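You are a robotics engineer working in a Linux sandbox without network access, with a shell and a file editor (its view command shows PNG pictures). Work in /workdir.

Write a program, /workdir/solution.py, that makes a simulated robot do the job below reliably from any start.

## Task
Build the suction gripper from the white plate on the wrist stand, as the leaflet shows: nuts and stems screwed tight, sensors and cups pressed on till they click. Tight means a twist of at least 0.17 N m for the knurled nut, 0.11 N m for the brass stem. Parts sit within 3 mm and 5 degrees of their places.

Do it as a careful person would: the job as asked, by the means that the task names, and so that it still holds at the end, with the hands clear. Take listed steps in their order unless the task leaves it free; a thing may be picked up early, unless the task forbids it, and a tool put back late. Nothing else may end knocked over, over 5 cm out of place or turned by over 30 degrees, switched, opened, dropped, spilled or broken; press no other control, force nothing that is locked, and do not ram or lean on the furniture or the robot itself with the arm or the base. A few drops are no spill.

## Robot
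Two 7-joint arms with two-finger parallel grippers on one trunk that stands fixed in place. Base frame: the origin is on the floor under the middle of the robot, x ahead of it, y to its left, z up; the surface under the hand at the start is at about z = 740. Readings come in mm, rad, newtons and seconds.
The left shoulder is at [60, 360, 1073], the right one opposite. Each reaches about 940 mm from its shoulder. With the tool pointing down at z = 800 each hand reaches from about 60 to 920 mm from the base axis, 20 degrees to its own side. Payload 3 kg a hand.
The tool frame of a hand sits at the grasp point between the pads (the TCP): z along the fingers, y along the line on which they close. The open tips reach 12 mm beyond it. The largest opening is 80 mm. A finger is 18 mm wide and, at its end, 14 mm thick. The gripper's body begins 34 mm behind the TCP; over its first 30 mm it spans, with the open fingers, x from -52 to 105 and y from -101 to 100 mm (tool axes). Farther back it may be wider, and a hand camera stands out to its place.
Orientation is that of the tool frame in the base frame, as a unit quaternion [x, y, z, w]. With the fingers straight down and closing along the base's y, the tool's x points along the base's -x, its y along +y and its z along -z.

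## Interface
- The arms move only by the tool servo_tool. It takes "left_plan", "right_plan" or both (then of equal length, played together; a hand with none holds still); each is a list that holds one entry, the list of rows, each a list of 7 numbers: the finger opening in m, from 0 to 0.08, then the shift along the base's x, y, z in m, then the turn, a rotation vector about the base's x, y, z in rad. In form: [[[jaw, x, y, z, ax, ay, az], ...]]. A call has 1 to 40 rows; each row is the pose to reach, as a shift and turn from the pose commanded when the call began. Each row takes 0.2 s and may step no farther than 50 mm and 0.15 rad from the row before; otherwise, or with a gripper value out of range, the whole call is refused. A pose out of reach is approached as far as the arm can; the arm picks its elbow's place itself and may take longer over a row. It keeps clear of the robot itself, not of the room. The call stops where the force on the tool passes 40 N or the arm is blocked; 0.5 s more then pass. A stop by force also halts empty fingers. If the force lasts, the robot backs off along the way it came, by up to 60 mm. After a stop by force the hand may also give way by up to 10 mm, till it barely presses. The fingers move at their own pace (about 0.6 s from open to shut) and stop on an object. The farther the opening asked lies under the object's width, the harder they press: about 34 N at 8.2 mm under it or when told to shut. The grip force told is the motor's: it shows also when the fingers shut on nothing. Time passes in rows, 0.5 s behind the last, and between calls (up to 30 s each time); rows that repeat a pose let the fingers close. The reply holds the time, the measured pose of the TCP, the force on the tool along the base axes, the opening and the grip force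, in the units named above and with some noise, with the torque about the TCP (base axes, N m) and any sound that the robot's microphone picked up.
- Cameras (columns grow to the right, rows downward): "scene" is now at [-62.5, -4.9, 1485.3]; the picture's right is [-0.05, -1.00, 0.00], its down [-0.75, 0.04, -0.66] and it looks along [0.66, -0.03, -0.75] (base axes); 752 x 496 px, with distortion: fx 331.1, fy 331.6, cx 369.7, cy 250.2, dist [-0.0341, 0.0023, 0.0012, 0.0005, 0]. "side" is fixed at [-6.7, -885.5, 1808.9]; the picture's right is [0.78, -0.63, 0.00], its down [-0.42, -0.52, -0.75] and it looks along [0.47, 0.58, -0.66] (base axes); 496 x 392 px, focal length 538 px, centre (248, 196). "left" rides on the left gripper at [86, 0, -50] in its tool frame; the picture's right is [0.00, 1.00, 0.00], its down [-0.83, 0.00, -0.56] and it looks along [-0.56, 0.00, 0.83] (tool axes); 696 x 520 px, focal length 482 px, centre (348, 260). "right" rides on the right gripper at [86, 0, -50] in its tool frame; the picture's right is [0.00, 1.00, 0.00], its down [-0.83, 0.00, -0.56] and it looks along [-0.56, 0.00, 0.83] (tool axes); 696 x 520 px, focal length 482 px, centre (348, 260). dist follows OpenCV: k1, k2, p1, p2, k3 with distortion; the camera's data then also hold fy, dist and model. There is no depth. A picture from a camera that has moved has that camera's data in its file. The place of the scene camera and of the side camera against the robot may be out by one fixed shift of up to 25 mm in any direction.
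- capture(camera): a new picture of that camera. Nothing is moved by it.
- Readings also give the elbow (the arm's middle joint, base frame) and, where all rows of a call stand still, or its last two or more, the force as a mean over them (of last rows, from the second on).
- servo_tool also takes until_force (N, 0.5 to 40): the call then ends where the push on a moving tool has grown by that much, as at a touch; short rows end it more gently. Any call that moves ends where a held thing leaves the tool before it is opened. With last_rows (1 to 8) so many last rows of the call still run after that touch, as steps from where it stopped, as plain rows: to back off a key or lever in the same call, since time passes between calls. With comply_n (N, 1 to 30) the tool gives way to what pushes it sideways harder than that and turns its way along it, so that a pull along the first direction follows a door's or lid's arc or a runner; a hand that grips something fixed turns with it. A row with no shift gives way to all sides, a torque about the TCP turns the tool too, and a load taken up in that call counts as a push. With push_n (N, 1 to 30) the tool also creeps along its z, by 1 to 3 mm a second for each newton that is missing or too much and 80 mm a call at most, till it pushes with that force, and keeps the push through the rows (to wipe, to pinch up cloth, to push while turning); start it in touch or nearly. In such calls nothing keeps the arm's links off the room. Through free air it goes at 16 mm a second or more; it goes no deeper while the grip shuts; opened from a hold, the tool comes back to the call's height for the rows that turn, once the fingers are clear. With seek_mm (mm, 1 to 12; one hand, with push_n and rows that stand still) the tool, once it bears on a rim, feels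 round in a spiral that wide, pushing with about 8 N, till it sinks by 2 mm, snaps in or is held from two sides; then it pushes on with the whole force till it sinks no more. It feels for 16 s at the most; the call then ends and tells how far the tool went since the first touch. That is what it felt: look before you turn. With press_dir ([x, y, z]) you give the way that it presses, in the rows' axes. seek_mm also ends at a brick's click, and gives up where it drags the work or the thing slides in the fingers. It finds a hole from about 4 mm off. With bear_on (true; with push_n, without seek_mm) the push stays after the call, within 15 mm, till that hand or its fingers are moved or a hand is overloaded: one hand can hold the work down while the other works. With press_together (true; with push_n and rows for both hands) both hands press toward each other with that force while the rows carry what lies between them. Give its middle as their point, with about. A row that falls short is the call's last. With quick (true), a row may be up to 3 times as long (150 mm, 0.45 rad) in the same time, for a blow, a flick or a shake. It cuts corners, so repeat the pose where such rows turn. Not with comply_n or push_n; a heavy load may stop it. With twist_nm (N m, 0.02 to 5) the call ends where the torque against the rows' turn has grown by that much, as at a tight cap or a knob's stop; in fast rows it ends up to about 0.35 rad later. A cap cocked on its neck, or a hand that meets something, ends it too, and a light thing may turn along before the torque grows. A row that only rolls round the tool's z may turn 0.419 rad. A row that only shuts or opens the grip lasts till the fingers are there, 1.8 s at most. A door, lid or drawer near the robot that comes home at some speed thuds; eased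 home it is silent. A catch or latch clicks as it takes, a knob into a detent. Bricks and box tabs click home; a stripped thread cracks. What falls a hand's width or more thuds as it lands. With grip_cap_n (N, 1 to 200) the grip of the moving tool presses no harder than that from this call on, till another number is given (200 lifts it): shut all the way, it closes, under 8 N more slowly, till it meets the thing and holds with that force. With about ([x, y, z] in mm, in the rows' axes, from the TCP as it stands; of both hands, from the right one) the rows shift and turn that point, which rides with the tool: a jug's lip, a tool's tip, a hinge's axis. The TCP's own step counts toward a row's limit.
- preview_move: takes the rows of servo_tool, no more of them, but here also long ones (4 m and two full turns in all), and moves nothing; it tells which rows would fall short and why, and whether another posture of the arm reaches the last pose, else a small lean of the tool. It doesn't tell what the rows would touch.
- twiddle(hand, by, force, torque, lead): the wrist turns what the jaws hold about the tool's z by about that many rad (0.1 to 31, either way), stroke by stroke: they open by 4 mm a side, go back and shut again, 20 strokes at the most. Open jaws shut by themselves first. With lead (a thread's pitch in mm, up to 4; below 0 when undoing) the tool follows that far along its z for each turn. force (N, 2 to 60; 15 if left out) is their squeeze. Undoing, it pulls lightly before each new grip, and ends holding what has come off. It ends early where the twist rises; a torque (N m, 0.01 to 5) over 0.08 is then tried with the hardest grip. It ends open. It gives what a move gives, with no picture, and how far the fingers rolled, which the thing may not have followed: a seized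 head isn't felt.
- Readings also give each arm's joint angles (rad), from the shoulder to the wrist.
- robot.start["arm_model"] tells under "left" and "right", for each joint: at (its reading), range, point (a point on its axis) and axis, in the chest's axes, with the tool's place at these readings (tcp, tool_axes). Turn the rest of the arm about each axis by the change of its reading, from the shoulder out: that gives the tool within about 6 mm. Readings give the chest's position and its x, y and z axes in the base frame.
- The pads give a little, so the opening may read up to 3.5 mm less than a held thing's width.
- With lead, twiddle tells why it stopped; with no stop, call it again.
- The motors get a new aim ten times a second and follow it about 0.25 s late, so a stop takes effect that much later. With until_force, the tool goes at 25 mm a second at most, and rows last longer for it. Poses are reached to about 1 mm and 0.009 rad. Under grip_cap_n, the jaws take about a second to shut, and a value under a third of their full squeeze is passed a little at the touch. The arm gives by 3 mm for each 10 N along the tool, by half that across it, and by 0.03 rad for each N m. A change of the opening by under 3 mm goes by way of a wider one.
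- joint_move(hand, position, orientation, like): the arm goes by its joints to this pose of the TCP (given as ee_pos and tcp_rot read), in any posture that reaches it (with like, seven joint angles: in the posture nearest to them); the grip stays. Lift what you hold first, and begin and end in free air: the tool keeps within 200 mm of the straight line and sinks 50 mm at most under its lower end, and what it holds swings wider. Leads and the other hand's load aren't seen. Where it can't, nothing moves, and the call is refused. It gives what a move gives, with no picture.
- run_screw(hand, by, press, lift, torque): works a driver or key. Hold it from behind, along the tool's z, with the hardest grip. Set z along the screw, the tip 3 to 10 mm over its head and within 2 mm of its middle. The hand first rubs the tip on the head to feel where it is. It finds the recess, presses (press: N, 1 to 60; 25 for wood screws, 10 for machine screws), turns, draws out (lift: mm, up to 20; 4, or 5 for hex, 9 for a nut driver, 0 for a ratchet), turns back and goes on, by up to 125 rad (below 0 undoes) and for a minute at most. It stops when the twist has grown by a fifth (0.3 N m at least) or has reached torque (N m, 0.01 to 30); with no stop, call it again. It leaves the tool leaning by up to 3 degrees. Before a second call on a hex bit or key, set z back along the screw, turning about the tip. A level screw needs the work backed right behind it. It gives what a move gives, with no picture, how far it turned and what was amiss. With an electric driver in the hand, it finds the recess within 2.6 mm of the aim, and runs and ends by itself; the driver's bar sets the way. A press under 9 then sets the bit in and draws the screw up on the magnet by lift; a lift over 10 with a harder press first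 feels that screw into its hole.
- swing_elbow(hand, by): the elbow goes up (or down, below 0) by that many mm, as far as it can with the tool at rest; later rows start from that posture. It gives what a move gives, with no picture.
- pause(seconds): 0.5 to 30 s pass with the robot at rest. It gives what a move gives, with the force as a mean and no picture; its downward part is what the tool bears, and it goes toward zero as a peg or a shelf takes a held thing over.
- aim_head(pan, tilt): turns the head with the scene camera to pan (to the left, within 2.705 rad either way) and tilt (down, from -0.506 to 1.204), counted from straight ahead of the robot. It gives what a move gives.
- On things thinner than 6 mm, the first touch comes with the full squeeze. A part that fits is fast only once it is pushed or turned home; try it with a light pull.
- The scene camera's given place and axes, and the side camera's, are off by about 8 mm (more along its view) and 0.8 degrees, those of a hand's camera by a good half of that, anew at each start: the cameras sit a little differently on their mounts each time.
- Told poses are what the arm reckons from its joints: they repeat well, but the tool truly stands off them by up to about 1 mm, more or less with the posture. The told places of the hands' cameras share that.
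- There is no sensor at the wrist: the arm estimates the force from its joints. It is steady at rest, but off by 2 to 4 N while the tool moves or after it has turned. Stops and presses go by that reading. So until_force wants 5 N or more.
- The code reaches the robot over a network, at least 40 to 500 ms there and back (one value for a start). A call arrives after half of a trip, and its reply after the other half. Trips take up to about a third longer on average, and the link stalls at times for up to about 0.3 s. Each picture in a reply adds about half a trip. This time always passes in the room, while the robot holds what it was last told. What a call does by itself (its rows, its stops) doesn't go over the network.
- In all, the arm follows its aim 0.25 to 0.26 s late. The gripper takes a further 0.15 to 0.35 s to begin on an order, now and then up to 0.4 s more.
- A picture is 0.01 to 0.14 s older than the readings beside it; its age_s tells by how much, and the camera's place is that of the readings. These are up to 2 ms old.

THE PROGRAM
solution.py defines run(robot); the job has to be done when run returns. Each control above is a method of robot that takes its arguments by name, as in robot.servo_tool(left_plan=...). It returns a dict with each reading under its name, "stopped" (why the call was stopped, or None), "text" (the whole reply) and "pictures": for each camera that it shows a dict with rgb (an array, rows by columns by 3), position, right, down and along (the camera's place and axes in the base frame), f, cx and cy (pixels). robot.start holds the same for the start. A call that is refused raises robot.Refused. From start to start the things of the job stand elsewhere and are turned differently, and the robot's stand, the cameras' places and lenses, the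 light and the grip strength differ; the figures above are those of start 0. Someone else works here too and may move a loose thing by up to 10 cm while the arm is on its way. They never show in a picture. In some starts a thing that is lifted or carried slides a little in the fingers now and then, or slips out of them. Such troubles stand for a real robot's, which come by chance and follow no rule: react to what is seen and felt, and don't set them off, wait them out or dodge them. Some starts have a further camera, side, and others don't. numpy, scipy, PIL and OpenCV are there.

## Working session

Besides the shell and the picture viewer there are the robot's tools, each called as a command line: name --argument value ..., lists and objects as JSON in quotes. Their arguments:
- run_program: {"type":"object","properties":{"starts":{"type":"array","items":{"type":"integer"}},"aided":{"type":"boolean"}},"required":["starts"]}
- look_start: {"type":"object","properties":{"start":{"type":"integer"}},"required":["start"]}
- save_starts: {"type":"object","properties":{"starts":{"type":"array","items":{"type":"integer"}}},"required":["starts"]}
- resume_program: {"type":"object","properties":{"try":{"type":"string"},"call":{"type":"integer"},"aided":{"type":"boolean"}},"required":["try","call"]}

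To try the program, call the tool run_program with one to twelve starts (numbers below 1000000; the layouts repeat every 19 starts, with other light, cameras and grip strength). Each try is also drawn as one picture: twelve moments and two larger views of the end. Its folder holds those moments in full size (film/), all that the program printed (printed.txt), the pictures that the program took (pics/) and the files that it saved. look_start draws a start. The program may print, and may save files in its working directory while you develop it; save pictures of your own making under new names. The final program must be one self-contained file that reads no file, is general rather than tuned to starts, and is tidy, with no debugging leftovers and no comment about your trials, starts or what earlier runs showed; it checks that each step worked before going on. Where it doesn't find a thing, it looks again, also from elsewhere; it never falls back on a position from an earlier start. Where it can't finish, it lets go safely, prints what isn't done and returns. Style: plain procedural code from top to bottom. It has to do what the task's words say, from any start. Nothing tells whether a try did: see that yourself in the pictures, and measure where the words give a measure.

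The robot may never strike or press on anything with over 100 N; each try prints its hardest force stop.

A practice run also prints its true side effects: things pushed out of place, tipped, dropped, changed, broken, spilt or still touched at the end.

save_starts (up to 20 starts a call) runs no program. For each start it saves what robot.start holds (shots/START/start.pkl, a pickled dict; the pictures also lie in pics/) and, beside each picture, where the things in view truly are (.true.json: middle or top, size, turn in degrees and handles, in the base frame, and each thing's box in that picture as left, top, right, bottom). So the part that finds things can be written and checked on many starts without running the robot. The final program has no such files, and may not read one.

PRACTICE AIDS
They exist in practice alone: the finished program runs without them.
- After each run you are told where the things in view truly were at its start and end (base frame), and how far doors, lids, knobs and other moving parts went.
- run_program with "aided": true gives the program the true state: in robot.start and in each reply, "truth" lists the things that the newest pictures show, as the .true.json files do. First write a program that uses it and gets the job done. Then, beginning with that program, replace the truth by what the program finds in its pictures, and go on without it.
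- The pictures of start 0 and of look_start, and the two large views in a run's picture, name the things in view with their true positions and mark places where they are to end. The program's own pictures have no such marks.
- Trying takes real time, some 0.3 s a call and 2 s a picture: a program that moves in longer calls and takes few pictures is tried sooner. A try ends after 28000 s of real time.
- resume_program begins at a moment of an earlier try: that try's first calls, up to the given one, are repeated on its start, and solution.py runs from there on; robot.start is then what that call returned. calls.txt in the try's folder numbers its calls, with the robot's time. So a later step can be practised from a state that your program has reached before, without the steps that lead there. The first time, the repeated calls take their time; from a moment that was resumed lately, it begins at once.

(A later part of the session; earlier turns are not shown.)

```bash
cd /workdir/dev; cat src/5_*.py src/6_*.py
```

```text
# ---------------------------------------------------------------------------------------------------------------------
# Keeping track of the bench
# ---------------------------------------------------------------------------------------------------------------------

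# Places (x, y, yaw) high over the bench from which the left hand surveys it, in two rounds; the right hand mirrors them.
SURVEYS = ([(445, 420, 0), (585, 420, 0), (715, 420, 0), (700, 150, 0), (585, 150, 0), (445, 150, 0)],
           [(450, 560, -0.9), (700, 580, -1.5), (760, 330, -1.8), (680, 60, -1.8), (560, 250, -1.0), (400, 30, -0.3)])


def missing():
    wanted = {"stand": 1, "spacer": 1, "plate": 1, **{kind: len(seats) for kind, seats in SEATS.items()}}
    return [kind for kind, count in wanted.items() if len(things_of(kind)) < count]


def calibrate(hand, plate):
    """Finds the camera's true seat by looking at the plate's holes with the hand turned three ways."""
    place = plate["p"] + [0, 55 * SIDE[hand], 0]
    views = [look_from(hand, np.append(place + height * UP, [bearing(hand, place) + SIDE[hand] * turn, 0]))
             for turn, height in ((0, 180), (1.5, 150), (0, 115), (-1.65, 150))]
    mount, error = solve_mount(views, plate)
    trace("MOUNT", hand, mount[:3], np.degrees(mount[3:]), error)  # DEV
    if error > 0.9:
        raise Setback(f"the {hand} camera's pictures of the plate do not agree")
    cell["mount"][hand] = mount


def find_things(views, kinds):
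    for kind in kinds:
        if not things_of(kind):
            levels = [TABLE + height_of("rest")] + [TABLE] * len(things_of("rest")) if kind == "plate" else [TABLE]
            found = [thing for thing in (find_large(views, kind, level) for level in levels) if thing]
            cell["things"] += sorted(found, key=lambda thing: -thing["score"])[:1]


def survey():
    """Forgets where the loose things were and finds them anew, from other places too if one is missing."""
    views = []
    for places in SURVEYS:
        for hand in sorted(SIDE, key=lambda name: name != cell["hand"]):
            cell["jaw"][hand] = 80.0
            views += [look_from(hand, np.array([x, y * SIDE[hand], TABLE + 360, yaw * SIDE[hand], -0.21]))
                      for x, y, yaw in places]
        if not things_of("rest"):
            cell["bench"], cell["things"] = find_bench(views), []
            find_things(views, ("plate", "holder", "stand", "leaflet"))
            if not things_of("plate"):
                continue
            for hand in sorted(SIDE, key=lambda name: name != cell["hand"]):
                if not cell["mount"][hand].any():
                    calibrate(hand, the("plate"))
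            views = [mounted(view, cell["mount"][view["hand"]]) for view in views]
        cell["things"] = [thing for thing in cell["things"] if thing["fitted"]]
        find_things(views, ("plate", "holder", "stand", "leaflet", "spacer"))
        if not things_of("rest"):
            cell["things"].append(make("rest", [*the("plate")["p"][:2], TABLE], the("plate")["R"]))
        for thing in things_of("stand", "rest"):
            thing["fitted"] = True
        find_small(views, SEATS)
        for kind, seats in SEATS.items():
            for spare in sorted(things_of(kind), key=lambda thing: -thing["fitted"] or -thing["score"])[len(seats):]:
                trace("EXTRA", brief(spare))  # DEV
                cell["things"] = others(spare)
        trace("SURVEY", *[brief(thing) for thing in cell["things"]])  # DEV
        if not missing():
            return


def gone(views, thing):
    """Whether the views show bare bench where the thing should be."""
    pieces, shares = coloured(thing["kind"])[0][0], []
    for view in views:
        if ((placed(thing, np.vstack(pieces)) - view["eye"]) @ view["axes"][2]).min() > 30:
            inside = 1 - grown(1 - silhouette(view, thing, pieces), 3 * pixels_per_mm(view, thing["p"]))
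            green = view["green"][:int(view["floor"])][inside[:int(view["floor"])] > 0]
            if len(green) > 50 * pixels_per_mm(view, thing["p"]) ** 2:
                shares.append(green.mean())
    return min(shares, default=0) > 0.6


def inspect(hand, thing, grasp):
    """Looks closely at a thing that is about to be picked up and corrects what is known of it."""
    kind = thing["kind"]
    cell["jaw"][hand] = opening_for(kind)
    views = look_closely(hand, grasp)
    cell["things"] = others(thing)
    if kind in SEATS:
        spot = placed(thing, np.vstack(coloured(kind)[0][0]).mean(axis=0))
        found = settled(views, thing, (5, 3, 1.5))
        if found["score"] < 0.55 or tilt_of(found) > 0.5:
            again = explain(views, views[0], project(views[0], spot), [kind])
            found = again if again and again["score"] > found["score"] else found
        found = settled(views, found, (1.5, 1), give=0.3)
    else:
        found = fit(views, thing, features_of(thing), [8, 8, 1, 0.003, 0.003, 0.1], (8, 4, 1.5, 1))[0]
    latest, share = fit(views[-1:], found, features_of(found), [5, 5, 0, 0, 0, 0], (4, 2, 1))
    trace("INSPECT", hand, brief(thing), "->", brief(found), "last view", round(share, 2), latest["p"] - found["p"])  # DEV
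    if share < 0.22 or span(latest["p"] - found["p"]) > 2.5 or kind in SEATS and found["score"] < 0.35:
        raise Setback(f"the {kind} is no longer where it was")
    for other in loose(*SHAPES):
        if span(other["p"] - thing["p"]) < 200 and gone(views, other):
            trace("GONE", brief(other))  # DEV
            raise Setback(f"the {other['kind']} next to the {kind} is no longer where it was")
    cell["things"].append(found)
    cell["inspected"] = (hand, found, grasp)


# ---------------------------------------------------------------------------------------------------------------------
# Picking up and putting down
# ---------------------------------------------------------------------------------------------------------------------

ROOM_NEEDED = (4.5, 8)


def opening_for(kind):
    return WIDTH[kind] + (12.0 if kind in SEATS else 22.0)


def seat_of(kind, offset=0.0):
    """The part as it is to sit, at this offset along the plate."""
    base = ([thing for thing in things_of("plate") if thing["fitted"] and kind in SEATS] + [the("stand")])[0]
    axes = turned(heading(base))
    return make(kind, [*(base["p"] + offset * axes[:, 0])[:2], TABLE + HOME[kind]], axes)


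def built_before(kind):
    """What may be on the stand by the time that a part of this kind is fetched."""
    last = max(index for index, step in enumerate(STEPS) if step[0] == kind)
    return [seat_of(*step) for step in STEPS[:last]]


def grasps_of(thing, onward, fine=False):
    """Poses that hold the thing, with their costs. Onward ones take it straight to its seat, or upright if it lies."""
    kind, upright = thing["kind"], tilt_of(thing) < 0.5
    floor = placed(thing, SKIN[kind])[:, 2].min() - (height_of("rest") if kind == "plate" else 0)
    if abs(thing["R"][2, 2]) > 0.9:
        turns, spot = np.arange(-36, 37, 1 if kind in SEATS else 12) * np.pi / 12, placed(thing, UP * GRIP_HEIGHT[kind])
        spot[2] = max(spot[2], middle(thing)[2])
    else:
        turns, spot = np.arange(-3, 4, 2 if onward else 1) * np.pi, placed(thing, UP * LYING_GRIP[kind])
    if onward or kind == "plate":
        pitches = [0] if upright else [0.44]
    else:
        pitches = np.arange(-8, 5, 1 if fine else 2) * 0.11
    shifts = [(0, 0, 0)]
    if kind in HOLES:
        shifts = [(0, y, 0) for y in (0, -4, 4, -8, 8)]
    elif fine:
        shifts = [(x, y, z) for x in (0, -4, 4) for y in (0, -3, 3) for z in (0, -3)]
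    for turn, pitch in ((turn, pitch) for turn in turns for pitch in pitches):
        tool = tool_at([*spot, heading(thing) + turn, pitch])
        lack = max(max(floor, TABLE) + 2.2 + 12 * np.cos(pitch) + 9 * abs(np.sin(pitch)) - spot[2], 0)
        off_flats = abs(wrapped(turn, np.pi / 3)) > 0.1 and kind == "stem"
        for shift in shifts:
            yield (np.append(placed(tool, shift - UP * lack / np.cos(pitch)), [heading(thing) + turn, pitch]),
                   14 * abs(pitch) + 9 * off_flats + 2 * span(shift))


def ways_to_hold(things, hands, onward, more=(), least=2.5, fine=False):
    """(hand, thing, grasp) for the grasps that have room and are in reach, the best first."""
    ways = []
    for thing in things:
        points = obstacles(others(thing) + list(more), thing["p"])
        for grasp, cost in grasps_of(thing, onward, fine):
            able = [hand for hand in hands if strain(hand, grasp) < np.inf]
            gap = clearance(grasp, opening_for(thing["kind"]), points) if able else 0
            for hand in able if gap > least else []:
                effort = strain(hand, grasp) + abs(grasp[3] - bearing(hand, grasp)) + 3 * (hand != cell["hand"])
                ways.append((cost + effort + 100 / min(gap, 16) - 8 * just_inspected(hand, thing, grasp),
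                             (hand, thing, grasp)))
    return [way for _, way in sorted(ways, key=lambda pair: pair[0])]


def just_inspected(hand, thing, grasp):
    last_hand, last_thing, last_grasp = cell["inspected"]
    return hand == last_hand and thing is last_thing and span((grasp - last_grasp)[3:]) < 0.6


def held_by(tool, thing):
    """The thing in the tool frame once the fingers have pushed it into their middle."""
    load = seen_from(tool, thing)
    return dict(load, p=load["p"] * [1, 0, 1])


def pose_for(load, place, yaw, pitch):
    """The pose that sets the load down with its middle over the place and its lowest point on it."""
    hanging = carried_by(tool_at([0, 0, 0, yaw, pitch]), load)
    corner = placed(hanging, np.vstack(SHAPES[load["kind"]]))[:, 2].min()
    return np.append(place - [*middle(hanging)[:2], corner], [yaw, pitch])


def tipping_pitch(load):
    """The pitch that stands the load up; a nut on edge or a cup on its lip is only leaned over till it topples."""
    pitch = np.arctan2(-load["R"][0, 2], -load["R"][2, 2])
    return -0.7 if load["kind"] == "nut" or abs(pitch) > 1.3 else pitch


def free_places(things, room):
    """Places with this much room on the bench, each with its room."""
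    taken = 1 - cell["bench"]
    for thing in things:
        taken |= footprint(thing, SHAPES[thing["kind"]])
    rooms = cv2.distanceTransform(1 - taken, cv2.DIST_L2, 5) * CHART_STEP
    places = np.array([[x, y, TABLE] for x in range(400, 760, 18) for y in range(-540, 541, 18)])
    return [(place, free) for place, free in zip(places, sample(rooms, on_chart(places))) if free > room]


def ledges(things):
    """Free places on the holder and on the plate, beside which a hand that lies over has room."""
    spots = {"holder": [(-68, 0), (68, 0)] + [(x, y) for x in (-28, 28) for y in (-40, 40)],
             "plate": [(side * x, y) for side in (-1, 1) for x in (58, 105, 145, 180) for y in (-17, 17)]}
    places = [placed(thing, [x, y, height_of(thing["kind"])])
              for thing in things for x, y in spots.get(thing["kind"], [])]
    return [(place, 40) for place in places
            if all(span(place - thing["p"]) > 40 for thing in things if thing["kind"] in SEATS)]


def ways_to_put(hand, load, start, pitch, takers, things):
    """Poses that put the load down where one of the takers can pick it up onward, the best first."""
    kind, tipping = load["kind"], abs(pitch - start[4]) > 0.5
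    future, yaws = things + built_before(kind), start[3] + np.arange(-9, 10) * np.pi / 6
    if kind == "plate":
        places = [(placed(the("rest"), [0, y, height_of("rest")]), -3 * abs(y)) for y in range(-27, 28, 3)]
        yaws = [start[3] + wrapped(heading(the("rest")) - start[3], np.pi)]
    else:
        places = free_places(future, span(SKIN[kind][:, :2]).max() + 27) + (ledges(things) if pitch < -0.9 else [])
    options = []
    for place, room in places:
        ease = [strain(taker, np.append(place + 20 * UP, [bearing(taker, place), 0])) for taker in takers]
        for yaw in yaws if min(ease) < np.inf else []:
            pose = np.append(place + 25 * UP, [yaw, pitch])
            effort = strain(hand, pose) + abs(yaw - start[3]) + 2 * tipping * abs(winding(hand, pose))
            if effort < np.inf:
                options.append((effort + np.minimum(ease, 30).sum() + span(place - start[:3]) / 60 - min(room, 65) / 4,
                                place, yaw))
    now, later = obstacles(things), obstacles(things if tipping else future)
    needed = ROOM_NEEDED[0] if kind == "plate" or tipping else ROOM_NEEDED[1] + 2
    for _, place, yaw in sorted(options, key=lambda option: option[0]):
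        pose = pose_for(load, place, yaw, pitch)
        pose[2] = max(pose[2], TABLE + 2 + 12 * np.cos(pitch) + 9 * abs(np.sin(pitch)))
        if clearance(pose, opening_for(kind), now) > needed - 1 \
                and any(min(strain(taker, grasp) for taker in takers) < np.inf
                        and clearance(grasp, opening_for(kind), later) > needed + 0.3
                        for grasp, _ in grasps_of(carried_by(tool_at(pose), load), True)):
            yield pose


def path_over(start, goal, things, load=None):
    """The corners from a pose in free air to just over the goal and down to it."""
    return route(start, raised(goal, 40) if load else backed(goal, 60), 60, things, load) + [goal]


def pick_up(hand, thing, grasp):
    kind = thing["kind"]
    cell["inspected"] = (None, None, None)
    if span((pose_of(hand) - grasp)[3:]) > 0.05:
        travel(hand, backed(grasp, 55))
    move(hand, backed(grasp, 36))
    move(hand, grasp, until_force=12)
    if span(tool_of(hand)["p"] - grasp[:3]) > 2.5:
        raise Setback(f"the fingers did not get round the {kind}")
    load = held_by(tool_of(hand), thing)
    set_jaw(hand, 0, grip_cap_n=200)
    trace("GRASP", hand, brief(thing), grasp, "load", load["p"], "opening", reading(hand, "opening"))  # DEV
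    if not WIDTH[kind] - 7 < reading(hand, "opening") < WIDTH[kind] + 3:
        raise Setback(f"the fingers did not close on the {kind}")
    cell["things"], cell["load"] = others(thing), load
    move(hand, *([raised(grasp, 3)] if grasp[4] else []), backed(grasp, 55), pace=25)


def check_load(hand):
    """Measures how the load sits in the fingers; returns whether it is still about as it was picked up."""
    load, tool = cell["load"], tool_of(hand)
    kind = load["kind"]
    view = look(hand)
    view["floor"] = len(view["light"]) - 2
    features = [([piece], "rgb") for piece in HOLES.get(kind, [])] + [(SHAPES[kind], "rgb")]
    slack = [0.05 if kind in HOLES else 0.3, 1, 3, 0.002, 0.004, 0.1 if kind == "stem" else 0.01]
    held, share = fit([view], carried_by(tool, load), features, slack, (5, 3, 1.5, 0.8), turned(heading(tool)))
    cell["load"] = seen_from(tool, held)
    trace("LOAD", kind, load["p"], "->", cell["load"]["p"], "share", round(share, 2))  # DEV
    return span((cell["load"]["p"] - load["p"]) * [1, 1, 0.4]) < 2.5 and share > 0.35


def let_go(hand, opening):
    """Opens the fingers and draws them back."""
    cell["load"] = None
    set_jaw(hand, opening)
    move(hand, backed(pose_of(hand), 55), pace=30)


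def put_down(hand, pose):
    travel(hand, raised(pose, 30))
    check_load(hand)
    move(hand, raised(pose, 12))
    move(hand, raised(pose, -1), pace=3, until_force=7)
    thing = carried_by(tool_of(hand), cell["load"])
    if tilt_of(thing) < 0.5:
        levels = supports(thing["p"]) + [TABLE + height_of("rest")] * (thing["kind"] == "plate")
        thing = make(thing["kind"], [*thing["p"][:2], min(levels, key=lambda z: abs(z - thing["p"][2]))], turned(heading(thing)))
    trace("PUT", hand, brief(thing), pose)  # DEV
    cell["things"].append(thing)
    let_go(hand, opening_for(thing["kind"]))


def plan_shift(things, takers):
    """A way to move one of the things to where a taker can go on with it: (hand, thing, grasp, pose to put it)."""
    things = [thing for thing in things if thing.get("shifts", 0) < 5]
    lying = [thing for thing in things if tilt_of(thing) > 0.5]
    for tipping, fine in ((True, False), (False, False), (False, True)):
        ways = ways_to_hold(lying if tipping else things, SIDE, tipping, least=2 if fine else 4, fine=fine)
        for hand, thing, grasp in ways[:30 if fine else 10]:
            work_with(hand)
            there = path_over(pose_of(hand), grasp, cell["things"])
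            if not can_reach(hand, *there):
                continue
            load, clear = held_by(tool_at(grasp), thing), backed(grasp, 55)
            puts = ways_to_put(hand, load, grasp, tipping_pitch(load) if tipping else grasp[4], takers, others(thing))
            useful = (pose for pose in puts if tipping or thing["kind"] == "plate" or span(pose - grasp) > 40)
            for pose in unlike(useful, 12):
                if can_reach(hand, *there[:-1], *path_over(clear, pose, others(thing), load)):
                    return hand, thing, grasp, pose
    return None


def unlike(poses, count):
    """The first few poses that differ clearly from those before them."""
    tried = []
    for pose in poses:
        if all(span((pose - other) / [120, 120, 120, 0.4, 0.4]) > 1 for other in tried):
            yield pose
            tried.append(pose)
            if len(tried) == count:
                return


def shift(things, takers):
    """One move toward getting one of the things free, upright and to a taker; returns whether there was one."""
    near = [other for other in loose(*SEATS) if not other.get("shifts") and all(other is not thing for thing in things)
            and any(span(other["p"] - thing["p"]) < 130 for thing in things)]
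    plan = plan_shift(things, takers) or plan_shift(near, SIDE)
    trace("PLAN", plan and (plan[0], brief(plan[1]), plan[2], plan[3]))  # DEV
    if plan and just_inspected(*plan[:3]):
        pick_up(*plan[:3])
        put_down(plan[0], plan[3])
        cell["things"][-1]["shifts"] = plan[1].get("shifts", 0) + 1
    elif plan:
        inspect(*plan[:3])
    return plan is not None


def make_room():
    """Stands up what lies, and moves the parts that could no longer be picked up once the plate is on."""
    for _ in range(60):
        awkward = [thing for thing in loose("plate", *SEATS) if tilt_of(thing) > 0.5
                   or thing["kind"] in SEATS and thing["p"][2] > TABLE + 5
                   or not ways_to_hold([thing], SIDE, True, built_before(thing["kind"]), ROOM_NEEDED[thing["kind"] in SEATS])]
        trace("AWKWARD", *[brief(thing) for thing in awkward])  # DEV
        if not awkward or not shift(awkward, SIDE):
            return


def fetch(hand, kind):
    """Ends with a part of this kind upright in this hand."""
    for _ in range(14):
        if not loose(kind):
            raise Setback(f"no loose {kind} is to be seen")
        ways = ways_to_hold([thing for thing in loose(kind) if tilt_of(thing) < 0.5], [hand], True)
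        if ways:
            work_with(hand)
        way = next((way for way in ways[:12] if can_reach(hand, *path_over(pose_of(hand), way[2], cell["things"]))), None)
        if way and just_inspected(*way):
            return pick_up(*way)
        if way:
            inspect(*way)
        elif not shift(loose(kind), [hand]):
            break
    raise Setback(f"no {kind} can be picked up")
```

```bash
cd /workdir/dev; cat src/7_*.py; cat build.py; cat devhooks.py 2>/dev/null; cat ed.py; cat tr.sh; cat off.py
```

```text
# ---------------------------------------------------------------------------------------------------------------------
# Fitting the parts
# ---------------------------------------------------------------------------------------------------------------------

def choose_hand(seat):
    """The hand for a seat, and its pose with the part home."""
    kind, options = seat["kind"], []
    points = obstacles(cell["things"], seat["p"])
    upright = [thing for thing in loose(kind) if tilt_of(thing) < 0.5]
    for hand in SIDE:
        detour = 0 if ways_to_hold(upright, [hand], True) else 8
        for quarter in range(-6, 7, 1 if kind in SEATS else 2):
            pose = np.append(placed(seat, UP * GRIP_HEIGHT[kind]), [heading(seat) + quarter * np.pi / 2, 0])
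            gap = clearance(pose, opening_for(kind), points[points[:, 2] > pose[2] - 13] if kind in SEATS else points[:0])
            if gap > 3 or kind == "nut":
                options.append((2 * strain(hand, pose) + abs(winding(hand, pose)) + detour + 2 * (hand != cell["hand"])
                                + (0 if kind == "nut" else 100 / min(gap, 12)), hand, pose))
    for cost, hand, pose in sorted(options, key=lambda option: option[0]):
        if cost < np.inf:
            work_with(hand)
            if can_reach(hand, *path_over(pose_of(hand), pose, cell["things"])):
                return hand, pose
    raise Setback(f"no hand reaches the place of the {kind}")


def look_at_seat(hand, pose, kind):
    cell["jaw"][hand] = opening_for(kind)
    return look_closely(hand, pose, above=0 if kind in SEATS else 40)


def measure_seat(views, kind, offset):
    """The part as it is to sit, by what the views show of the stand, the plate or the stem that takes it."""
    if kind == "cup":
        stem = part_on(seat_of("stem", offset), views)
        seat, share = (make(kind, placed(stem, 24 * UP), seat_of(kind)["R"]), 1) if stem else (None, 0)
    elif kind in SEATS:
        plate, fitted = the("plate"), [thing for thing in things_of(*SEATS) if thing["fitted"]]
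        holes = [rim for rim in HOLES["plate"]
                 if all(span(placed(plate, rim.mean(axis=0)) - thing["p"]) > 20 for thing in fitted)]
        plate = fit(views, plate, coloured("plate") + [(holes, "dark")], [2, 2, 0.5, 0, 0, 0.01], (4, 2, 1))[0]
        seat = make(kind, placed(plate, [offset, 0, HOME[kind] - HOME["plate"]]), plate["R"])
        trace("  plate", brief(seat))  # DEV
        seat, share = fit(views, seat, SEAT_MARKS[kind], [1, 1, 0.2, 0, 0, 0], (2, 1, 0.7))
    else:
        stand, share = fit(views, the("stand"), features_of(the("stand")), [3, 3, 0, 0, 0, 0.03], (4, 2, 1))
        seat = make(kind, placed(stand, UP * HOME[kind]), stand["R"])
    if share < 0.2:
        raise Setback(f"the place of the {kind} is not to be seen")
    trace("SEAT", brief(seat), round(share, 2))  # DEV
    return seat


def part_on(seat, views):
    """The part that the views show on this seat, or None."""
    kind, found = seat["kind"], []
    for lift in np.arange(0, MEETS[kind] + 1, 3.5):
        for yaw in (0, 0.35, 0.7) if kind == "stem" else (0,):
            guess = dict(make(kind, seat["p"] + lift * UP, turned(heading(seat) + yaw)), fitted=True)
            lean = 0.02 if kind in SEATS else 0.005
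            part, share = fit(views, guess, features_of(guess), [2, 2, 2, lean, lean, 0.2], (3, 1.5, 1))
            found.append(dict(part, score=share if kind in HOLES else (2 * likeness(views, part) + share) / 3))
    part = max(found, key=lambda thing: thing["score"])
    trace("ON SEAT", brief(part), "off", part["p"] - seat["p"])  # DEV
    return part if part["score"] > 0.3 else None


def height_over(hand, seat):
    return carried_by(tool_of(hand), cell["load"])["p"][2] - seat["p"][2]


def push(hand, force, **options):
    send(hand, np.zeros((6, 6)), push_n=force, **options)


def insert(hand, pose, seat):
    """Brings the load over its seat and lowers it till it has entered, feeling for the way in if need be."""
    kind = seat["kind"]
    pose = np.append(pose[:3], [pose[3] + wrapped(heading(seat) - pose[3], np.pi / 2), 0])
    travel(hand, raised(pose, MEETS[kind] + 22))
    if not check_load(hand):
        raise Setback(f"the {kind} has slid in the fingers")
    if kind in HOLES:
        pose[3] += wrapped(heading(seat) - heading(carried_by(tool_at(pose), cell["load"])), np.pi)
    pose[:3] += seat["p"] - carried_by(tool_at(pose), cell["load"])["p"]
    move(hand, raised(pose, MEETS[kind] + 4), pace=15)
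    move(hand, raised(pose, -1.5), pace=4 if kind in HOLES else 2.5, until_force=8)
    trace("TOUCH", kind, carried_by(tool_of(hand), cell["load"])["p"] - seat["p"])  # DEV
    if height_over(hand, seat) > ENTERED[kind]:
        push(hand, 8)
        trace("PUSHED", kind, carried_by(tool_of(hand), cell["load"])["p"] - seat["p"])  # DEV
    if height_over(hand, seat) > ENTERED[kind]:
        push(hand, 8, seek_mm=4)
        trace("SOUGHT", kind, carried_by(tool_of(hand), cell["load"])["p"] - seat["p"])  # DEV
    if height_over(hand, seat) > ENTERED[kind]:
        raise Setback(f"the {kind} does not go in")
    note_part(dict(carried_by(tool_of(hand), cell["load"]), fitted=True))


def note_part(part):
    """Keeps the part that is on the present seat, or None."""
    cell["things"] = others(cell["part"]) + ([part] if part else [])
    cell["part"] = part


def press_home(hand, seat):
    for force in (12, 18, 25):
        push(hand, force)
        trace("PRESS", force, carried_by(tool_of(hand), cell["load"])["p"] - seat["p"], cell["heard"])  # DEV
        if "snap" in cell["heard"] or "click" in cell["heard"]:
            return
    raise Setback(f"the {seat['kind']} did not click")


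def room_to_roll(hand):
    """How far the hand can turn clockwise and back, with a margin."""
    return np.abs(cell["reply"][f"{hand} joints allow a turn about the tool's z of"]) - 0.2


def stroke(hand, kind, angle, squeeze, step=0.41):
    """Grips the part, turns it and lets go. Returns the twist that it bore: what the reading drops by on letting go."""
    set_jaw(hand, 0, grip_cap_n=squeeze)
    roll(hand, angle, step, twist_nm=1.2)
    twist = reading(hand, "ft_torque")[2]
    set_jaw(hand, WIDTH[kind] + 9)
    trace("STROKE", kind, round(angle, 2), squeeze, round(twist - reading(hand, "ft_torque")[2], 2))  # DEV
    return twist - reading(hand, "ft_torque")[2]


def screw_tight(hand, seat):
    kind = seat["kind"]
    angle = min(room_to_roll(hand)[0], 3.5)
    roll(hand, angle, twist_nm=1.2)
    cell["load"] = None
    set_jaw(hand, WIDTH[kind] + 9)
    height = seat["p"][2] + GRIP_HEIGHT[kind] + 1
    while angle < 2 * np.pi * (TURNS[kind] + 4):
        if angle > 2 * np.pi * TURNS[kind]:
            roll(hand, -1.5)
            if any(stroke(hand, kind, 0.3, 24, 0.1) > 1.4 * TIGHT[kind] for _ in range(3)):
                return
        roll(hand, -room_to_roll(hand)[1])
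        move(hand, np.array([*seat["p"][:2], height + max(TURNS[kind] - angle / 6.28, 0), pose_of(hand)[3], 0]))
        angle += room_to_roll(hand)[0]
        stroke(hand, kind, room_to_roll(hand)[0], 8)
    raise Setback(f"the {kind} does not get tight")


def fit_part(kind, offset):
    """Puts one part in its place, makes it fast and checks how it sits."""
    if kind in HOLES and not cell["part"]:
        make_room()
    if cell["part"]:
        hand, pose, seat = cell["seat"]
        note_part(part_on(seat, look_at_seat(hand, pose, kind)))
        if not cell["part"]:
            raise Setback(f"the {kind} has left its place")
        move(hand, np.append(placed(cell["part"], UP * GRIP_HEIGHT[kind]), pose[3:]), until_force=12)
        cell["load"] = held_by(tool_of(hand), cell["part"])
        set_jaw(hand, 0, grip_cap_n=8 if kind in TIGHT else 200)
    else:
        hand, pose = choose_hand(seat_of(kind, offset))
        seat = measure_seat(look_at_seat(hand, pose, kind), kind, offset)
        fetch(hand, kind)
        cell["seat"], cell["heard"] = (hand, pose, seat), ""
        insert(hand, pose, seat)
    if kind in TIGHT:
        screw_tight(hand, seat)
    elif kind in SEATS:
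        press_home(hand, seat)
    let_go(hand, opening_for(kind))
    part = part_on(seat, look_at_seat(hand, pose, kind))
    if not part or span(part["p"] - seat["p"]) > 2.8 or tilt_of(part) > np.radians(5):
        raise Setback(f"the {kind} does not sit right")
    note_part(part)
    cell["part"] = None


def clear_hand():
    """After a setback: sets down what the hand carries, or lets go of what sits on the stand, and draws back."""
    hand, load = cell["hand"], cell["load"]
    if load and not cell["part"] and reading(hand, "opening") > 5:
        move(hand, raised(pose_of(hand), 50), pace=15)
        start = pose_of(hand)
        for pose in unlike(ways_to_put(hand, load, start, start[4], [hand], cell["things"]), 10):
            if can_reach(hand, *path_over(start, pose, cell["things"], load)):
                return put_down(hand, pose)
        move(hand, raised(start, TABLE + 14 - start[2]), until_force=7)
    if pose_of(hand)[2] < TABLE + 250:
        let_go(hand, min(max(cell["jaw"][hand], reading(hand, "opening") + 10), 80))
    cell["load"] = None


def run(robot):
    start = robot.start
    cell.update(robot=robot, reply=start, arms=start["arm_model"], things=[], tint={}, heard="", hand="left",
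                load=None, part=None, inspected=(None, None, None), mount={hand: np.zeros(6) for hand in SIDE},
                offsets={hand: [] for hand in SIDE}, jaw={hand: 80.0 for hand in SIDE})
    cell["aim"] = {hand: tool_of(hand) for hand in SIDE}
    steps, setbacks = STEPS, 0
    steps = dev_start(steps)  # DEV
    while steps and setbacks < 8:
        try:
            if setbacks:
                clear_hand()
            if setbacks or not cell["things"]:
                survey()
            dev_step(steps)  # DEV
            fit_part(*steps[0])
            steps, setbacks = steps[1:], 0
        except (Setback, robot.Refused) as setback:
            print(f"Setback with the {steps[0][0]}: {setback}")
            dev_setback(setback)  # DEV
            setbacks += 1
    try:
        if steps:
            clear_hand()
        park(cell["hand"])
    except (Setback, robot.Refused) as setback:
        print(f"The hand could not be drawn clear: {setback}")
    if steps:
        print("Not done:", ", ".join(f"{kind} at {offset} mm" for kind, offset in steps))
    else:
        print("The suction gripper is built.")
"""python build.py final | dev [max_setbacks] [state.pkl] [extra.py]"""
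import glob,sys,base64,zlib
src=''.join(open(f).read() for f in sorted(glob.glob('/workdir/dev/src/[0-9]*.py')))
if sys.argv[1]=='final':
    src=''.join(l for l in src.splitlines(True) if not l.rstrip().endswith('# DEV'))
else:
    state=base64.b64encode(zlib.compress(open(sys.argv[3],'rb').read())).decode() if len(sys.argv)>3 and sys.argv[3]!='-' else ''
    src+=f'\nMAX_SETBACKS={sys.argv[2] if len(sys.argv)>2 else 99}\nSTATE={state!r}\n'+open('/workdir/dev/devhooks.py').read()
    if len(sys.argv)>4: src+=open(sys.argv[4]).read()
compile(src,'s','exec'); open('/workdir/solution.py','w').write(src); print(len(src.splitlines()),'lines')


# DEV hooks
import sys, pickle, time, traceback, base64, zlib
np.set_printoptions(precision=2, suppress=True, linewidth=300)
DEV = {"n": 0, "calls": 0, "setbacks": 0, "max_setbacks": MAX_SETBACKS}
def trace(*a):
    line = " ".join(str(v) for v in (f"[{DEV['calls']} {cell.get('reply', {}).get('time', 0):.0f}s p{DEV['n']}]",) + a)
    with open("trace.txt", "a") as f: f.write(line + "\n")
def brief(t):
    return f"{t['kind']}({t['p'][0]:.1f},{t['p'][1]:.1f},{t['p'][2]:.1f} y{np.degrees(heading(t)):.1f} t{np.degrees(tilt_of(t)):.0f} s{t.get('score', 0):.2f})"
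def extra():
    return [l.replace("the force on the tool changed by as much as was asked", "touch").split("; the commanded")[0][:200] for l in cell["reply"]["text"].split("\n") if not l.startswith(("left_", "right_", "left joints", "right joints", "chest", "head", "time", "stops so far"))] or ""
class Spy:
    def __init__(self, robot): self.r = robot; self.start = robot.start; self.Refused = robot.Refused
    def __getattr__(self, name):
        def call(**kw):
            DEV["calls"] += 1
            reply = getattr(self.r, name)(**kw)
            if name == "capture":
                DEV["n"] += 1
                DEV["truth"] = reply.get("truth")
            return reply
        return call
_make_view = make_view
def make_view(hand, picture):
    if "robot" in cell:
        ok, jpg = cv2.imencode(".png", picture["rgb"][..., ::-1])
        pickle.dump({"hand": hand, "picture": dict(picture, rgb=None), "png": jpg, "truth": DEV.get("truth"), "tool": tool_of(hand),
                     "cell": {k: cell[k] for k in ("things", "mount", "tint", "load", "part")}}, open(f"v{DEV['n']:03d}.pkl", "wb"))
    return _make_view(hand, picture)
def dev_start(steps):
    cell["robot"] = Spy(cell["robot"])
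    if STATE:
        state = pickle.loads(zlib.decompress(base64.b64decode(STATE)))
        steps = state.pop("steps"); DEV.update(state.pop("dev")); cell.update(state)
    return steps
def dev_step(steps):
    trace("STEP", steps[0], "cpu", round(time.process_time()))
    state = {k: v for k, v in cell.items() if k not in ("robot", "reply")}
    pickle.dump(dict(state, steps=steps, dev={"calls": DEV["calls"], "n": DEV["n"]}), open(f"state{DEV['calls']}.pkl", "wb"))
def dev_setback(setback):
    trace("SETBACK", setback, "@", ">".join(f.name for f in traceback.extract_tb(setback.__traceback__)))
    DEV["setbacks"] += 1
    if DEV["setbacks"] > DEV["max_setbacks"]: raise RuntimeError("dev stop")
_run = run
def run(robot):
    if STATE: robot.start["arm_model"] = None
    try: _run(robot)
    except RuntimeError as e:
        if str(e) != "dev stop": raise
    print("time", cell["reply"]["time"], "calls", DEV["calls"], "pictures", DEV["n"], "setbacks", DEV["setbacks"])
def sub(f,*pairs):
    p=__import__('glob').glob('/workdir/dev/src/'+f[0]+'*.py')[0]; s=open(p).read()
    for a,b in zip(pairs[::2],pairs[1::2]):
        assert a in s,(f,a); s=s.replace(a,b)
    open(p,'w').write(s)
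def swap(f,a,b,new):
    p=__import__('glob').glob('/workdir/dev/src/'+f[0]+'*.py')[0]; s=open(p).read(); i=s.index(a); j=s.index(b,i) if b else len(s); open(p,'w').write(s[:i]+new+s[j:])
# tr.sh run from to : compact trace between call numbers
awk -v a=$2 -v b=$3 '/^\[/{n=substr($1,2)+0; if(n>=a&&n<=b)print}' /workdir/runs/$1/trace.txt | grep -v -e 'every row is in reach' -e AWKWARD ${4:+-e "$4"} | sed -e 's/  */ /g; s/array//g; s/the force on the tool changed by as much as was asked/touch/; s/; the commanded.*//; s/ {} / /; s/\[ /[/g; s/ \]/]/g; s/send right/R/; s/send left/L/' | cut -c1-${W:-210}
import glob,pickle,json,time,sys,os
src=''.join(open(f).read() for f in sorted(glob.glob('/workdir/dev/src/[0-9]*.py')))
open('/tmp/sol.py','w').write(src); exec(compile(src,'/tmp/sol.py','exec'))
np.set_printoptions(precision=2,suppress=True,linewidth=200)
NAMES={'spacer block':'spacer','white tool plate':'plate','knurled nut':'nut','brass stem':'stem','part sensor':'sensor','suction cup':'cup','stem holder':'holder','plate rest':'rest','leaflet':'leaflet'}
def reset():
    cell.clear(); cell.update(tint={},mount={h:np.zeros(6) for h in SIDE},things=[])
def loadv(path,h):
    r=pickle.load(open(path,'rb')); v=make_view(h,r['pictures'][h]); v['raw']=r['pictures'][h]['rgb']; v['truth']=r.get('truth',[]); return v
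def draw(v,items,c,rad,size=300):
    k=3; im=cv2.resize((255*(v['raw']/255.)**.7).astype(np.uint8),None,fx=k,fy=k,interpolation=cv2.INTER_CUBIC)
    r=int(rad*pixels_per_mm(v,c)*k); m=(project(v,c)+.5)*k-.5
    out=cv2.resize(cv2.getRectSubPix(im,(2*r,2*r),tuple(m)),(size,size),interpolation=cv2.INTER_AREA if 2*r>size else cv2.INTER_CUBIC)
    for t,pieces in items:
        loc,_=outline(v,t,pieces)
        for p in project(v,placed(t,loc)):
            q=((p+.5)*k-.5-m)*size/(2*r)+size/2-.5; cv2.circle(out,tuple(np.round(q).astype(int)),1,(255,0,255),-1)
    return out[...,::-1]
def sheet(ims,n,path='/tmp/a.png'):
    ims=list(ims)
    while len(ims)%n: ims.append(ims[0]*0)
    cv2.imwrite(path,np.vstack([np.hstack(ims[i:i+n]) for i in range(0,len(ims),n)]))
def lv(run,n):
    """load view n of a dev run; sets cell to the state at that picture"""
    r=pickle.load(open(f'/workdir/runs/{run}/v{n:03d}.pkl','rb')); p=dict(r['picture'],rgb=cv2.imdecode(r['png'],1)[...,::-1])
    cell.update(r['cell']); v=make_view(r['hand'],p); v['raw']=p['rgb']; v['truth']=r['truth'] or []; v['tool']=r['tool']; return v
def brief(t):
    return f"{t['kind']}({t['p'][0]:.1f},{t['p'][1]:.1f},{t['p'][2]:.1f} y{np.degrees(heading(t)):.1f} t{np.degrees(tilt_of(t)):.0f} s{t.get('score', 0):.2f})" if t else None
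def trace(*a): print(*a)
def lstate(path,start):
    cell.update(pickle.load(open(path,'rb')))
    class R: pass
    R.start=pickle.load(open(f'/workdir/shots/{start}/start.pkl','rb')); cell['robot']=R
def laststate(d): return max(glob.glob(d+'/state*.pkl'),key=lambda f:int(f.split('state')[1][:-4]))
```

```bash
cd /workdir/dev; cat mock.py; cat allmock.sh; cat x_tight.py; ls ../runs; cat t14.py; cat show.py
```

```text
import os,sys,glob,json,pickle,shutil
os.environ['OMP_NUM_THREADS']='1'; os.environ['OPENBLAS_NUM_THREADS']='1'
s=int(sys.argv[1]); import warnings; warnings.filterwarnings('ignore',message='.*(multiply|cast)')
src=''.join(open(f).read() for f in sorted(glob.glob('/workdir/dev/src/[0-9]*.py')))+'\nMAX_SETBACKS=0\nSTATE=""\n'+open('/workdir/dev/devhooks.py').read()
shutil.rmtree(f'/tmp/mock{s}',ignore_errors=True); os.makedirs(f'/tmp/mock{s}'); os.chdir(f'/tmp/mock{s}')
open('sol.py','w').write(src); exec(compile(src,f'/tmp/mock{s}/sol.py','exec')); cv2.setNumThreads(1)
NAMES={'spacer block':'spacer','white tool plate':'plate','knurled nut':'nut','brass stem':'stem','part sensor':'sensor','suction cup':'cup','stem holder':'holder','plate rest':'rest','leaflet':'leaflet'}
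T={}
for f in glob.glob(f'/workdir/shots/{s}/pics/*.true.json')+glob.glob(f'/workdir/shots/{s}/*.true.json'):
    j=json.load(open(f))
    for t in (j if isinstance(j,list) else j['things']): T[t['name'],tuple(t['centre'])]=t
for f in glob.glob(f'/workdir/runs/009_start{s}/sv_*.pkl'):
    for t in pickle.load(open(f,'rb'))['truth']:
        if not any(k[0]==t['name'] and span(np.subtract(k[1],t['centre']))<25 for k in T): T[t['name'],tuple(t['centre'])]=t
W=[]
for t in T.values():
    k=NAMES.get(t['name'])
    if k:
        R=turned(np.radians(t['yaw']+(90 if s!=17 else -90)*(t['tilt']>45)),np.pi/2*(t['tilt']>45)); p=t['centre']-R[:,2]*height_of(k)/2
        if t['tilt']<45: p[2]=min((740,750,752),key=lambda z:abs(z-p[2]))
        W.append(make(k,p,R))
h=[t for t in W if t['kind']=='holder'][0]['p']
STAND=make('stand',[660 if s==8 or h[0]<665 else 710,round((h[1]-305)/50)*50,740],turned(np.pi/2)); W.append(STAND)
0 and print(s,'stand',STAND['p'],'plate',[(t['p']-STAND['p'],round(np.degrees(heading(t)))) for t in W if t['kind']=='plate'],{k:sum(t['kind']==k for t in W) for k in SEATS})
COL={'stand':[(40,72,58),(20,20,20),(130,125,120),(200,200,200),(200,200,200)],'leaflet':[(160,155,135)],'holder':[(90,90,92)],'rest':[(30,30,30)]*3,'spacer':[(30,60,130)],'plate':[(190,188,175)],'nut':[(35,35,35)],'stem':[(130,100,25)]*3,'sensor':[(55,75,62)]*2+[(215,110,35)],'cup':[(35,35,35)]*3}
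class Mock:
    class Refused(Exception): pass
    def __init__(self):
        self.start=pickle.load(open(f'/workdir/shots/{s}/start.pkl','rb')); self.t=0
        self.tool={h:make('tool',self.start[h+'_ee_pos'],turned(0,np.pi)) for h in SIDE}; self.yaw={h:0. for h in SIDE}; self.open={h:80 for h in SIDE}; self.held=None; self.worst=99
    def reply(self,stopped=None,text='',tz=0):
        r={'stopped':stopped,'text':text,'time':self.t}
        for h in SIDE:
            q7=SIDE[h]*(self.yaw[h]-bearing(h,self.tool[h]['p'])); assert -3.65<q7<2.08,(h,q7)
            a=[2.077-q7,-3.648-q7] if h=='right' else [q7+3.648,q7-2.077]
            r.update({h+'_ee_pos':self.tool[h]['p'].copy(),h+'_tcp_rot':Rotation.from_matrix(self.tool[h]['R']).as_quat(),h+'_wrist_force':[0,0,0],h+'_ft_torque':[0,0,tz],h+'_opening':self.open[h],h+'_grasp_force':0,h+'_joint angles':[0]*6+[q7],h+" joints allow a turn about the tool's z of":a})
        return r
    def preview_move(self,**kw):
        (k,v),=kw.items()
        if len(v[0])>40: raise self.Refused('rows')
        return {'text':'every row is in reach'}
    def servo_tool(self,**kw):
        h='left' if 'left_plan' in kw else 'right'; rows=np.array(kw[h+'_plan'][0]); assert len(rows)<=40 and 0<=rows[0,0]<=.08
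        t0=self.tool[h]; self.t+=.2*len(rows)+.8; stop=None; text=''; tz=0; jaw=rows[0,0]*1000
        if self.held and self.held[0]==h and jaw>0:
            w=self.held[1]; self.held=None
            if tilt_of(w)<.2: w['R']=turned(heading(w))
            if 'seat' not in w: w['p'][2]+=min((740,757),key=lambda z:abs(z-placed(w,SKIN[w['kind']])[:,2].min()))-placed(w,np.vstack(SHAPES[w['kind']]))[:,2].min()
        if not self.held:
            self.open[h]=jaw
            if jaw==0:
                w=min([w for w in W if w['kind'] in WIDTH],key=lambda w:span(middle(w)-t0['p']))
                if span(middle(w)-t0['p'])<22: self.held=(h,w,held_by(t0,w)); self.open[h]=WIDTH[w['kind']]-1
        for r in rows:
            n=make('tool',t0['p']+r[1:4]*1000,Rotation.from_rotvec(r[4:]).as_matrix()@t0['R']); o=self.tool[h]
            d=Rotation.from_matrix(n['R']@o['R'].T).as_rotvec(); assert span(n['p']-o['p'])<=50 and (span(d)<=.15 or span(d[:2])<.01 and span(d)<.419),(d,n['p']-o['p'])
            self.yaw[h]+=wrapped(heading(n)-heading(o)); self.tool[h]=n
            if self.held and self.held[0]==h:
                w=self.held[1]; k=w['kind']; c=carried_by(n,self.held[2])
                if 'seat' in w:
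                    if k in TIGHT:
                        w['p'][2]=max(w['p'][2]+d[2]/6.28*1.25,740+HOME[k]); tz=.4*(w['p'][2]==740+HOME[k])
                    elif 'push_n' in kw and not text: n['p'][2]+=740+HOME[k]-w['p'][2]; w['p'][2]=740+HOME[k]; text='heard: snap'; break
                else:
                    w.update(p=c['p'],R=c['R']); z=740+HOME[k]+{'nut':8,'stem':3.5,'sensor':8,'cup':6}.get(k,0)
                    if abs(w['p'][0]-STAND['p'][0])<3 and abs(w['p'][1]-STAND['p'][1])<170 and z-6<w['p'][2]<z and 'until_force' in kw:
                        n['p'][2]+=z-w['p'][2]; w['p'][2]=z; w['seat']=1; stop='touch'; break
            ob=obstacles([w for w in W if not (self.held and w is self.held[1]) and span(middle(w)-n['p'])>35],n['p'])
            g=clearance(np.append(n['p'],[heading(n),np.arctan2(-n['R'][2,0],-n['R'][2,2])]),self.open[h],ob)
            g=g if g>0 or n['p'][2]>780 else 99
            if g<1.5: trace('COLLISION',g,n['p'])
            self.worst=min(self.worst,g)
        return self.reply(stop,text,tz)
    def capture(self,camera):
        t=self.tool[camera]; ax=CAMERA_AXES_IN_TOOL@t['R'].T; v={'eye':placed(t,CAMERA_IN_TOOL),'axes':ax,'f':481.8*2,'centre':np.array([695.5,519.5])}
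        im=np.zeros((1040,1392,3),np.uint8); im[:]=(90,80,60)
        def poly(P,c):
            d=(P-v['eye'])@ax[2]-8
            if d.max()<=0: return
            if d.min()<0: P=np.vstack([P[d>0]]+[a+(b-a)*da/(da-db) for a,da in zip(P[d>0],d[d>0]) for b,db in zip(P[d<=0],d[d<=0])])
            px=hull(v,P)[1].astype(np.float32)
            if abs(px).max()>3000:
                a,px=cv2.intersectConvexConvex(px,np.float32([[-9,-9],[1400,-9],[1400,1050],[-9,1050]]))
                if px is None: return
            cv2.fillConvexPoly(im,np.round(px*8).astype(np.int32),c,shift=3)
        poly(slab(760,1300,740)+[735,0,0],(72,99,82))
        L=[]
        for w in W:
            for i,(p,c) in enumerate(zip(SHAPES[w['kind']],COL[w['kind']])):
                if w['kind']=='sensor' and i<2 and tilt_of(w)>1: c=(140,140,140)
                if w['kind']=='stand' and i>2:
                    x=STUDS[i-3]
                    for a,b in ((50,67),(68,75),(76,88)): L.append((placed(w,lathe((3.9,a),(3.9,b),x=x)),(235,235,235)))
                else: L.append((placed(w,p),c))
            L+=[(placed(w,p+.01*UP),(12,16,20)) for p in HOLES.get(w['kind'],[])]
        L+=[(placed(STAND,p),(130,130,130)) for p in SCREWS]
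        for P,c in sorted(L,key=lambda l:l[0][:,2].max()): poly(P,c)
        return {'pictures':{camera:{'rgb':cv2.resize(im,(696,520),interpolation=cv2.INTER_AREA),'position':v['eye'],'right':ax[0],'down':ax[1],'along':ax[2],'f':481.8,'cx':348,'cy':260}}}
M=Mock()
try: run(M)
except RuntimeError: pass
print(s,'worst gap',round(M.worst,1),'puts',open('trace.txt').read().count(' PUT '),'cpu',round(time.process_time()))
cd /workdir/dev; rm -f /tmp/m*.out; echo ${@:-$(seq 0 18)} | tr ' ' '\n' | xargs -P2 -I{} sh -c 'timeout 300 python mock.py {} > /tmp/m{}.out 2>&1'; for f in $(ls -v /tmp/m*.out); do tail -4 $f | tr '\n' ' '; echo; done

def show(tag, hand):
    r = cell["reply"]
    trace("X", tag, "yaw", round(heading(tool_of(hand)), 2), "z", reading(hand, "ee_pos")[2], "Tz", reading(hand, "ft_torque")[2], "open", reading(hand, "opening"), reading(hand, "grasp_force"), extra())
def tw(hand, **kw):
    t = cell["reply"]["time"]
    cell["reply"] = cell["robot"].twiddle(hand=hand, **kw); cell["aim"][hand] = tool_of(hand); show(("twiddle", kw, round(cell["reply"]["time"] - t)), hand)
def probe(hand, kind, place):
    def centre():
        set_jaw(hand, WIDTH[kind] + 9)
        a = room_to_roll(hand); roll(hand, (a[0] - a[1]) / 2 - 1.5)
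        move(hand, np.array([*place, pose_of(hand)[3], 0]))
    for torque in (0.15, 0.25, 0.4):
        centre(); tw(hand, by=6, force=15, torque=torque, lead=1.25)
    for cap, limits in ((0, (0.05, 0.1, 0.15)), (12, (0.15, 0.25, 0.35)), (20, (0.25, 0.35, 0.5)), (200, (0.35, 0.5, 0.7, 1.0))):
        for limit in limits:
            centre(); roll(hand, 0.2, 0.1)
            if cap: set_jaw(hand, 0, grip_cap_n=cap)
            y0, t0 = heading(tool_of(hand)), reading(hand, "ft_torque")[2]
            roll(hand, 1.1, 0.05, twist_nm=limit); st = cell["reply"]["stopped"]; t1 = reading(hand, "ft_torque")[2]; op = reading(hand, "opening"); ex = extra()
            set_jaw(hand, WIDTH[kind] + 9)
            trace("X", kind, "cap", cap, "limit", limit, "turned", round(wrapped(y0 - heading(tool_of(hand))), 2), bool(st), "Tz", t0, t1, reading(hand, "ft_torque")[2], "open", op, [e for e in ex if "heard" in e])
    centre(); tw(hand, by=6, force=15, torque=1.0, lead=1.25)
def run(robot):
    cell.update(robot=robot, reply=robot.start); dev_start([]); cell["aim"] = {h: tool_of(h) for h in SIDE}
    probe("right", "nut", [660.4, -126, 831.5])
    let_go("right", 36)
    global screw_tight
    def screw_tight(hand, seat):
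        roll(hand, min(room_to_roll(hand)[0], 3.5), twist_nm=1.2); cell["load"] = None
        set_jaw(hand, 30); send(hand, [[0, 0, 3, 0, 0, 0]] * 2, until_force=30)
        place = seat["p"] + [0, 0, 24]
        move(hand, np.array([*place + [0, 0, 2], pose_of(hand)[3], 0]))
        tw(hand, by=12, force=8, lead=1.25); tw(hand, by=12, force=8, lead=1.25)
        probe(hand, "stem", place)
        raise RuntimeError("dev stop")
    try: fit_part("stem", -165)
    except RuntimeError: pass
003_start0
004_start0
005_start0
006_start0
007_start0
008_start0
009_start0
009_start10
009_start11
009_start12
009_start15
009_start16
009_start17
009_start2
009_start4
009_start7
009_start8
009_start9
010_start0
011_start0
011_start13
011_start4
011_start9
012_start0
012_start13
012_start4
012_start9
013_start0
exec(open('off.py').read())
import re
ims=[]
for run in ('012_start0','012_start4','012_start9'):
    k=0
    for l in open(f'/workdir/runs/{run}/trace.txt'):
        if '] SEAT stem' in l: s=[float(x) for x in re.search(r'\(([^ ]*) ',l).group(1).split(',')]
        if 'ON SEAT stem' in l:
            n=int(re.search(r' p(\d+)\]',l).group(1)); reset(); V=[lv(run,n-1),lv(run,n)]
            p=part_on(make('stem',s,turned(np.pi/2)),V); k+=1
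            q=dict(p,p=np.array(s),R=turned(heading(p)))
            if k==1: ims+=[draw(v,[(t,shown('stem',True))],middle(q),26,370) for t in (p,q) for v in V]
sheet(ims,4)
"""python show.py run:n run:n ... -> /tmp/a.png"""
import sys,pickle,cv2,numpy as np
ims=[];run=None
for a in sys.argv[1:]:
    if ':' in a: run,a=a.split(':')
    r=pickle.load(open(f'/workdir/runs/{run}/v{int(a):03d}.pkl','rb')); im=cv2.imdecode(r['png'],1); im=(255*(im/255.)**.75).astype(np.uint8)
    cv2.putText(im,f'{run}:{a}',(5,20),0,.6,(0,255,255),2); ims.append(im)
n=1 if len(ims)==1 else 2 if len(ims)<=4 else 3
while len(ims)%n: ims.append(ims[0]*0)
o=np.vstack([np.hstack(ims[i:i+n]) for i in range(0,len(ims),n)])
if o.shape[1]>1500: o=cv2.resize(o,None,fx=1500/o.shape[1],fy=1500/o.shape[1],interpolation=cv2.INTER_AREA)
cv2.imwrite('/tmp/a.png',o)
```

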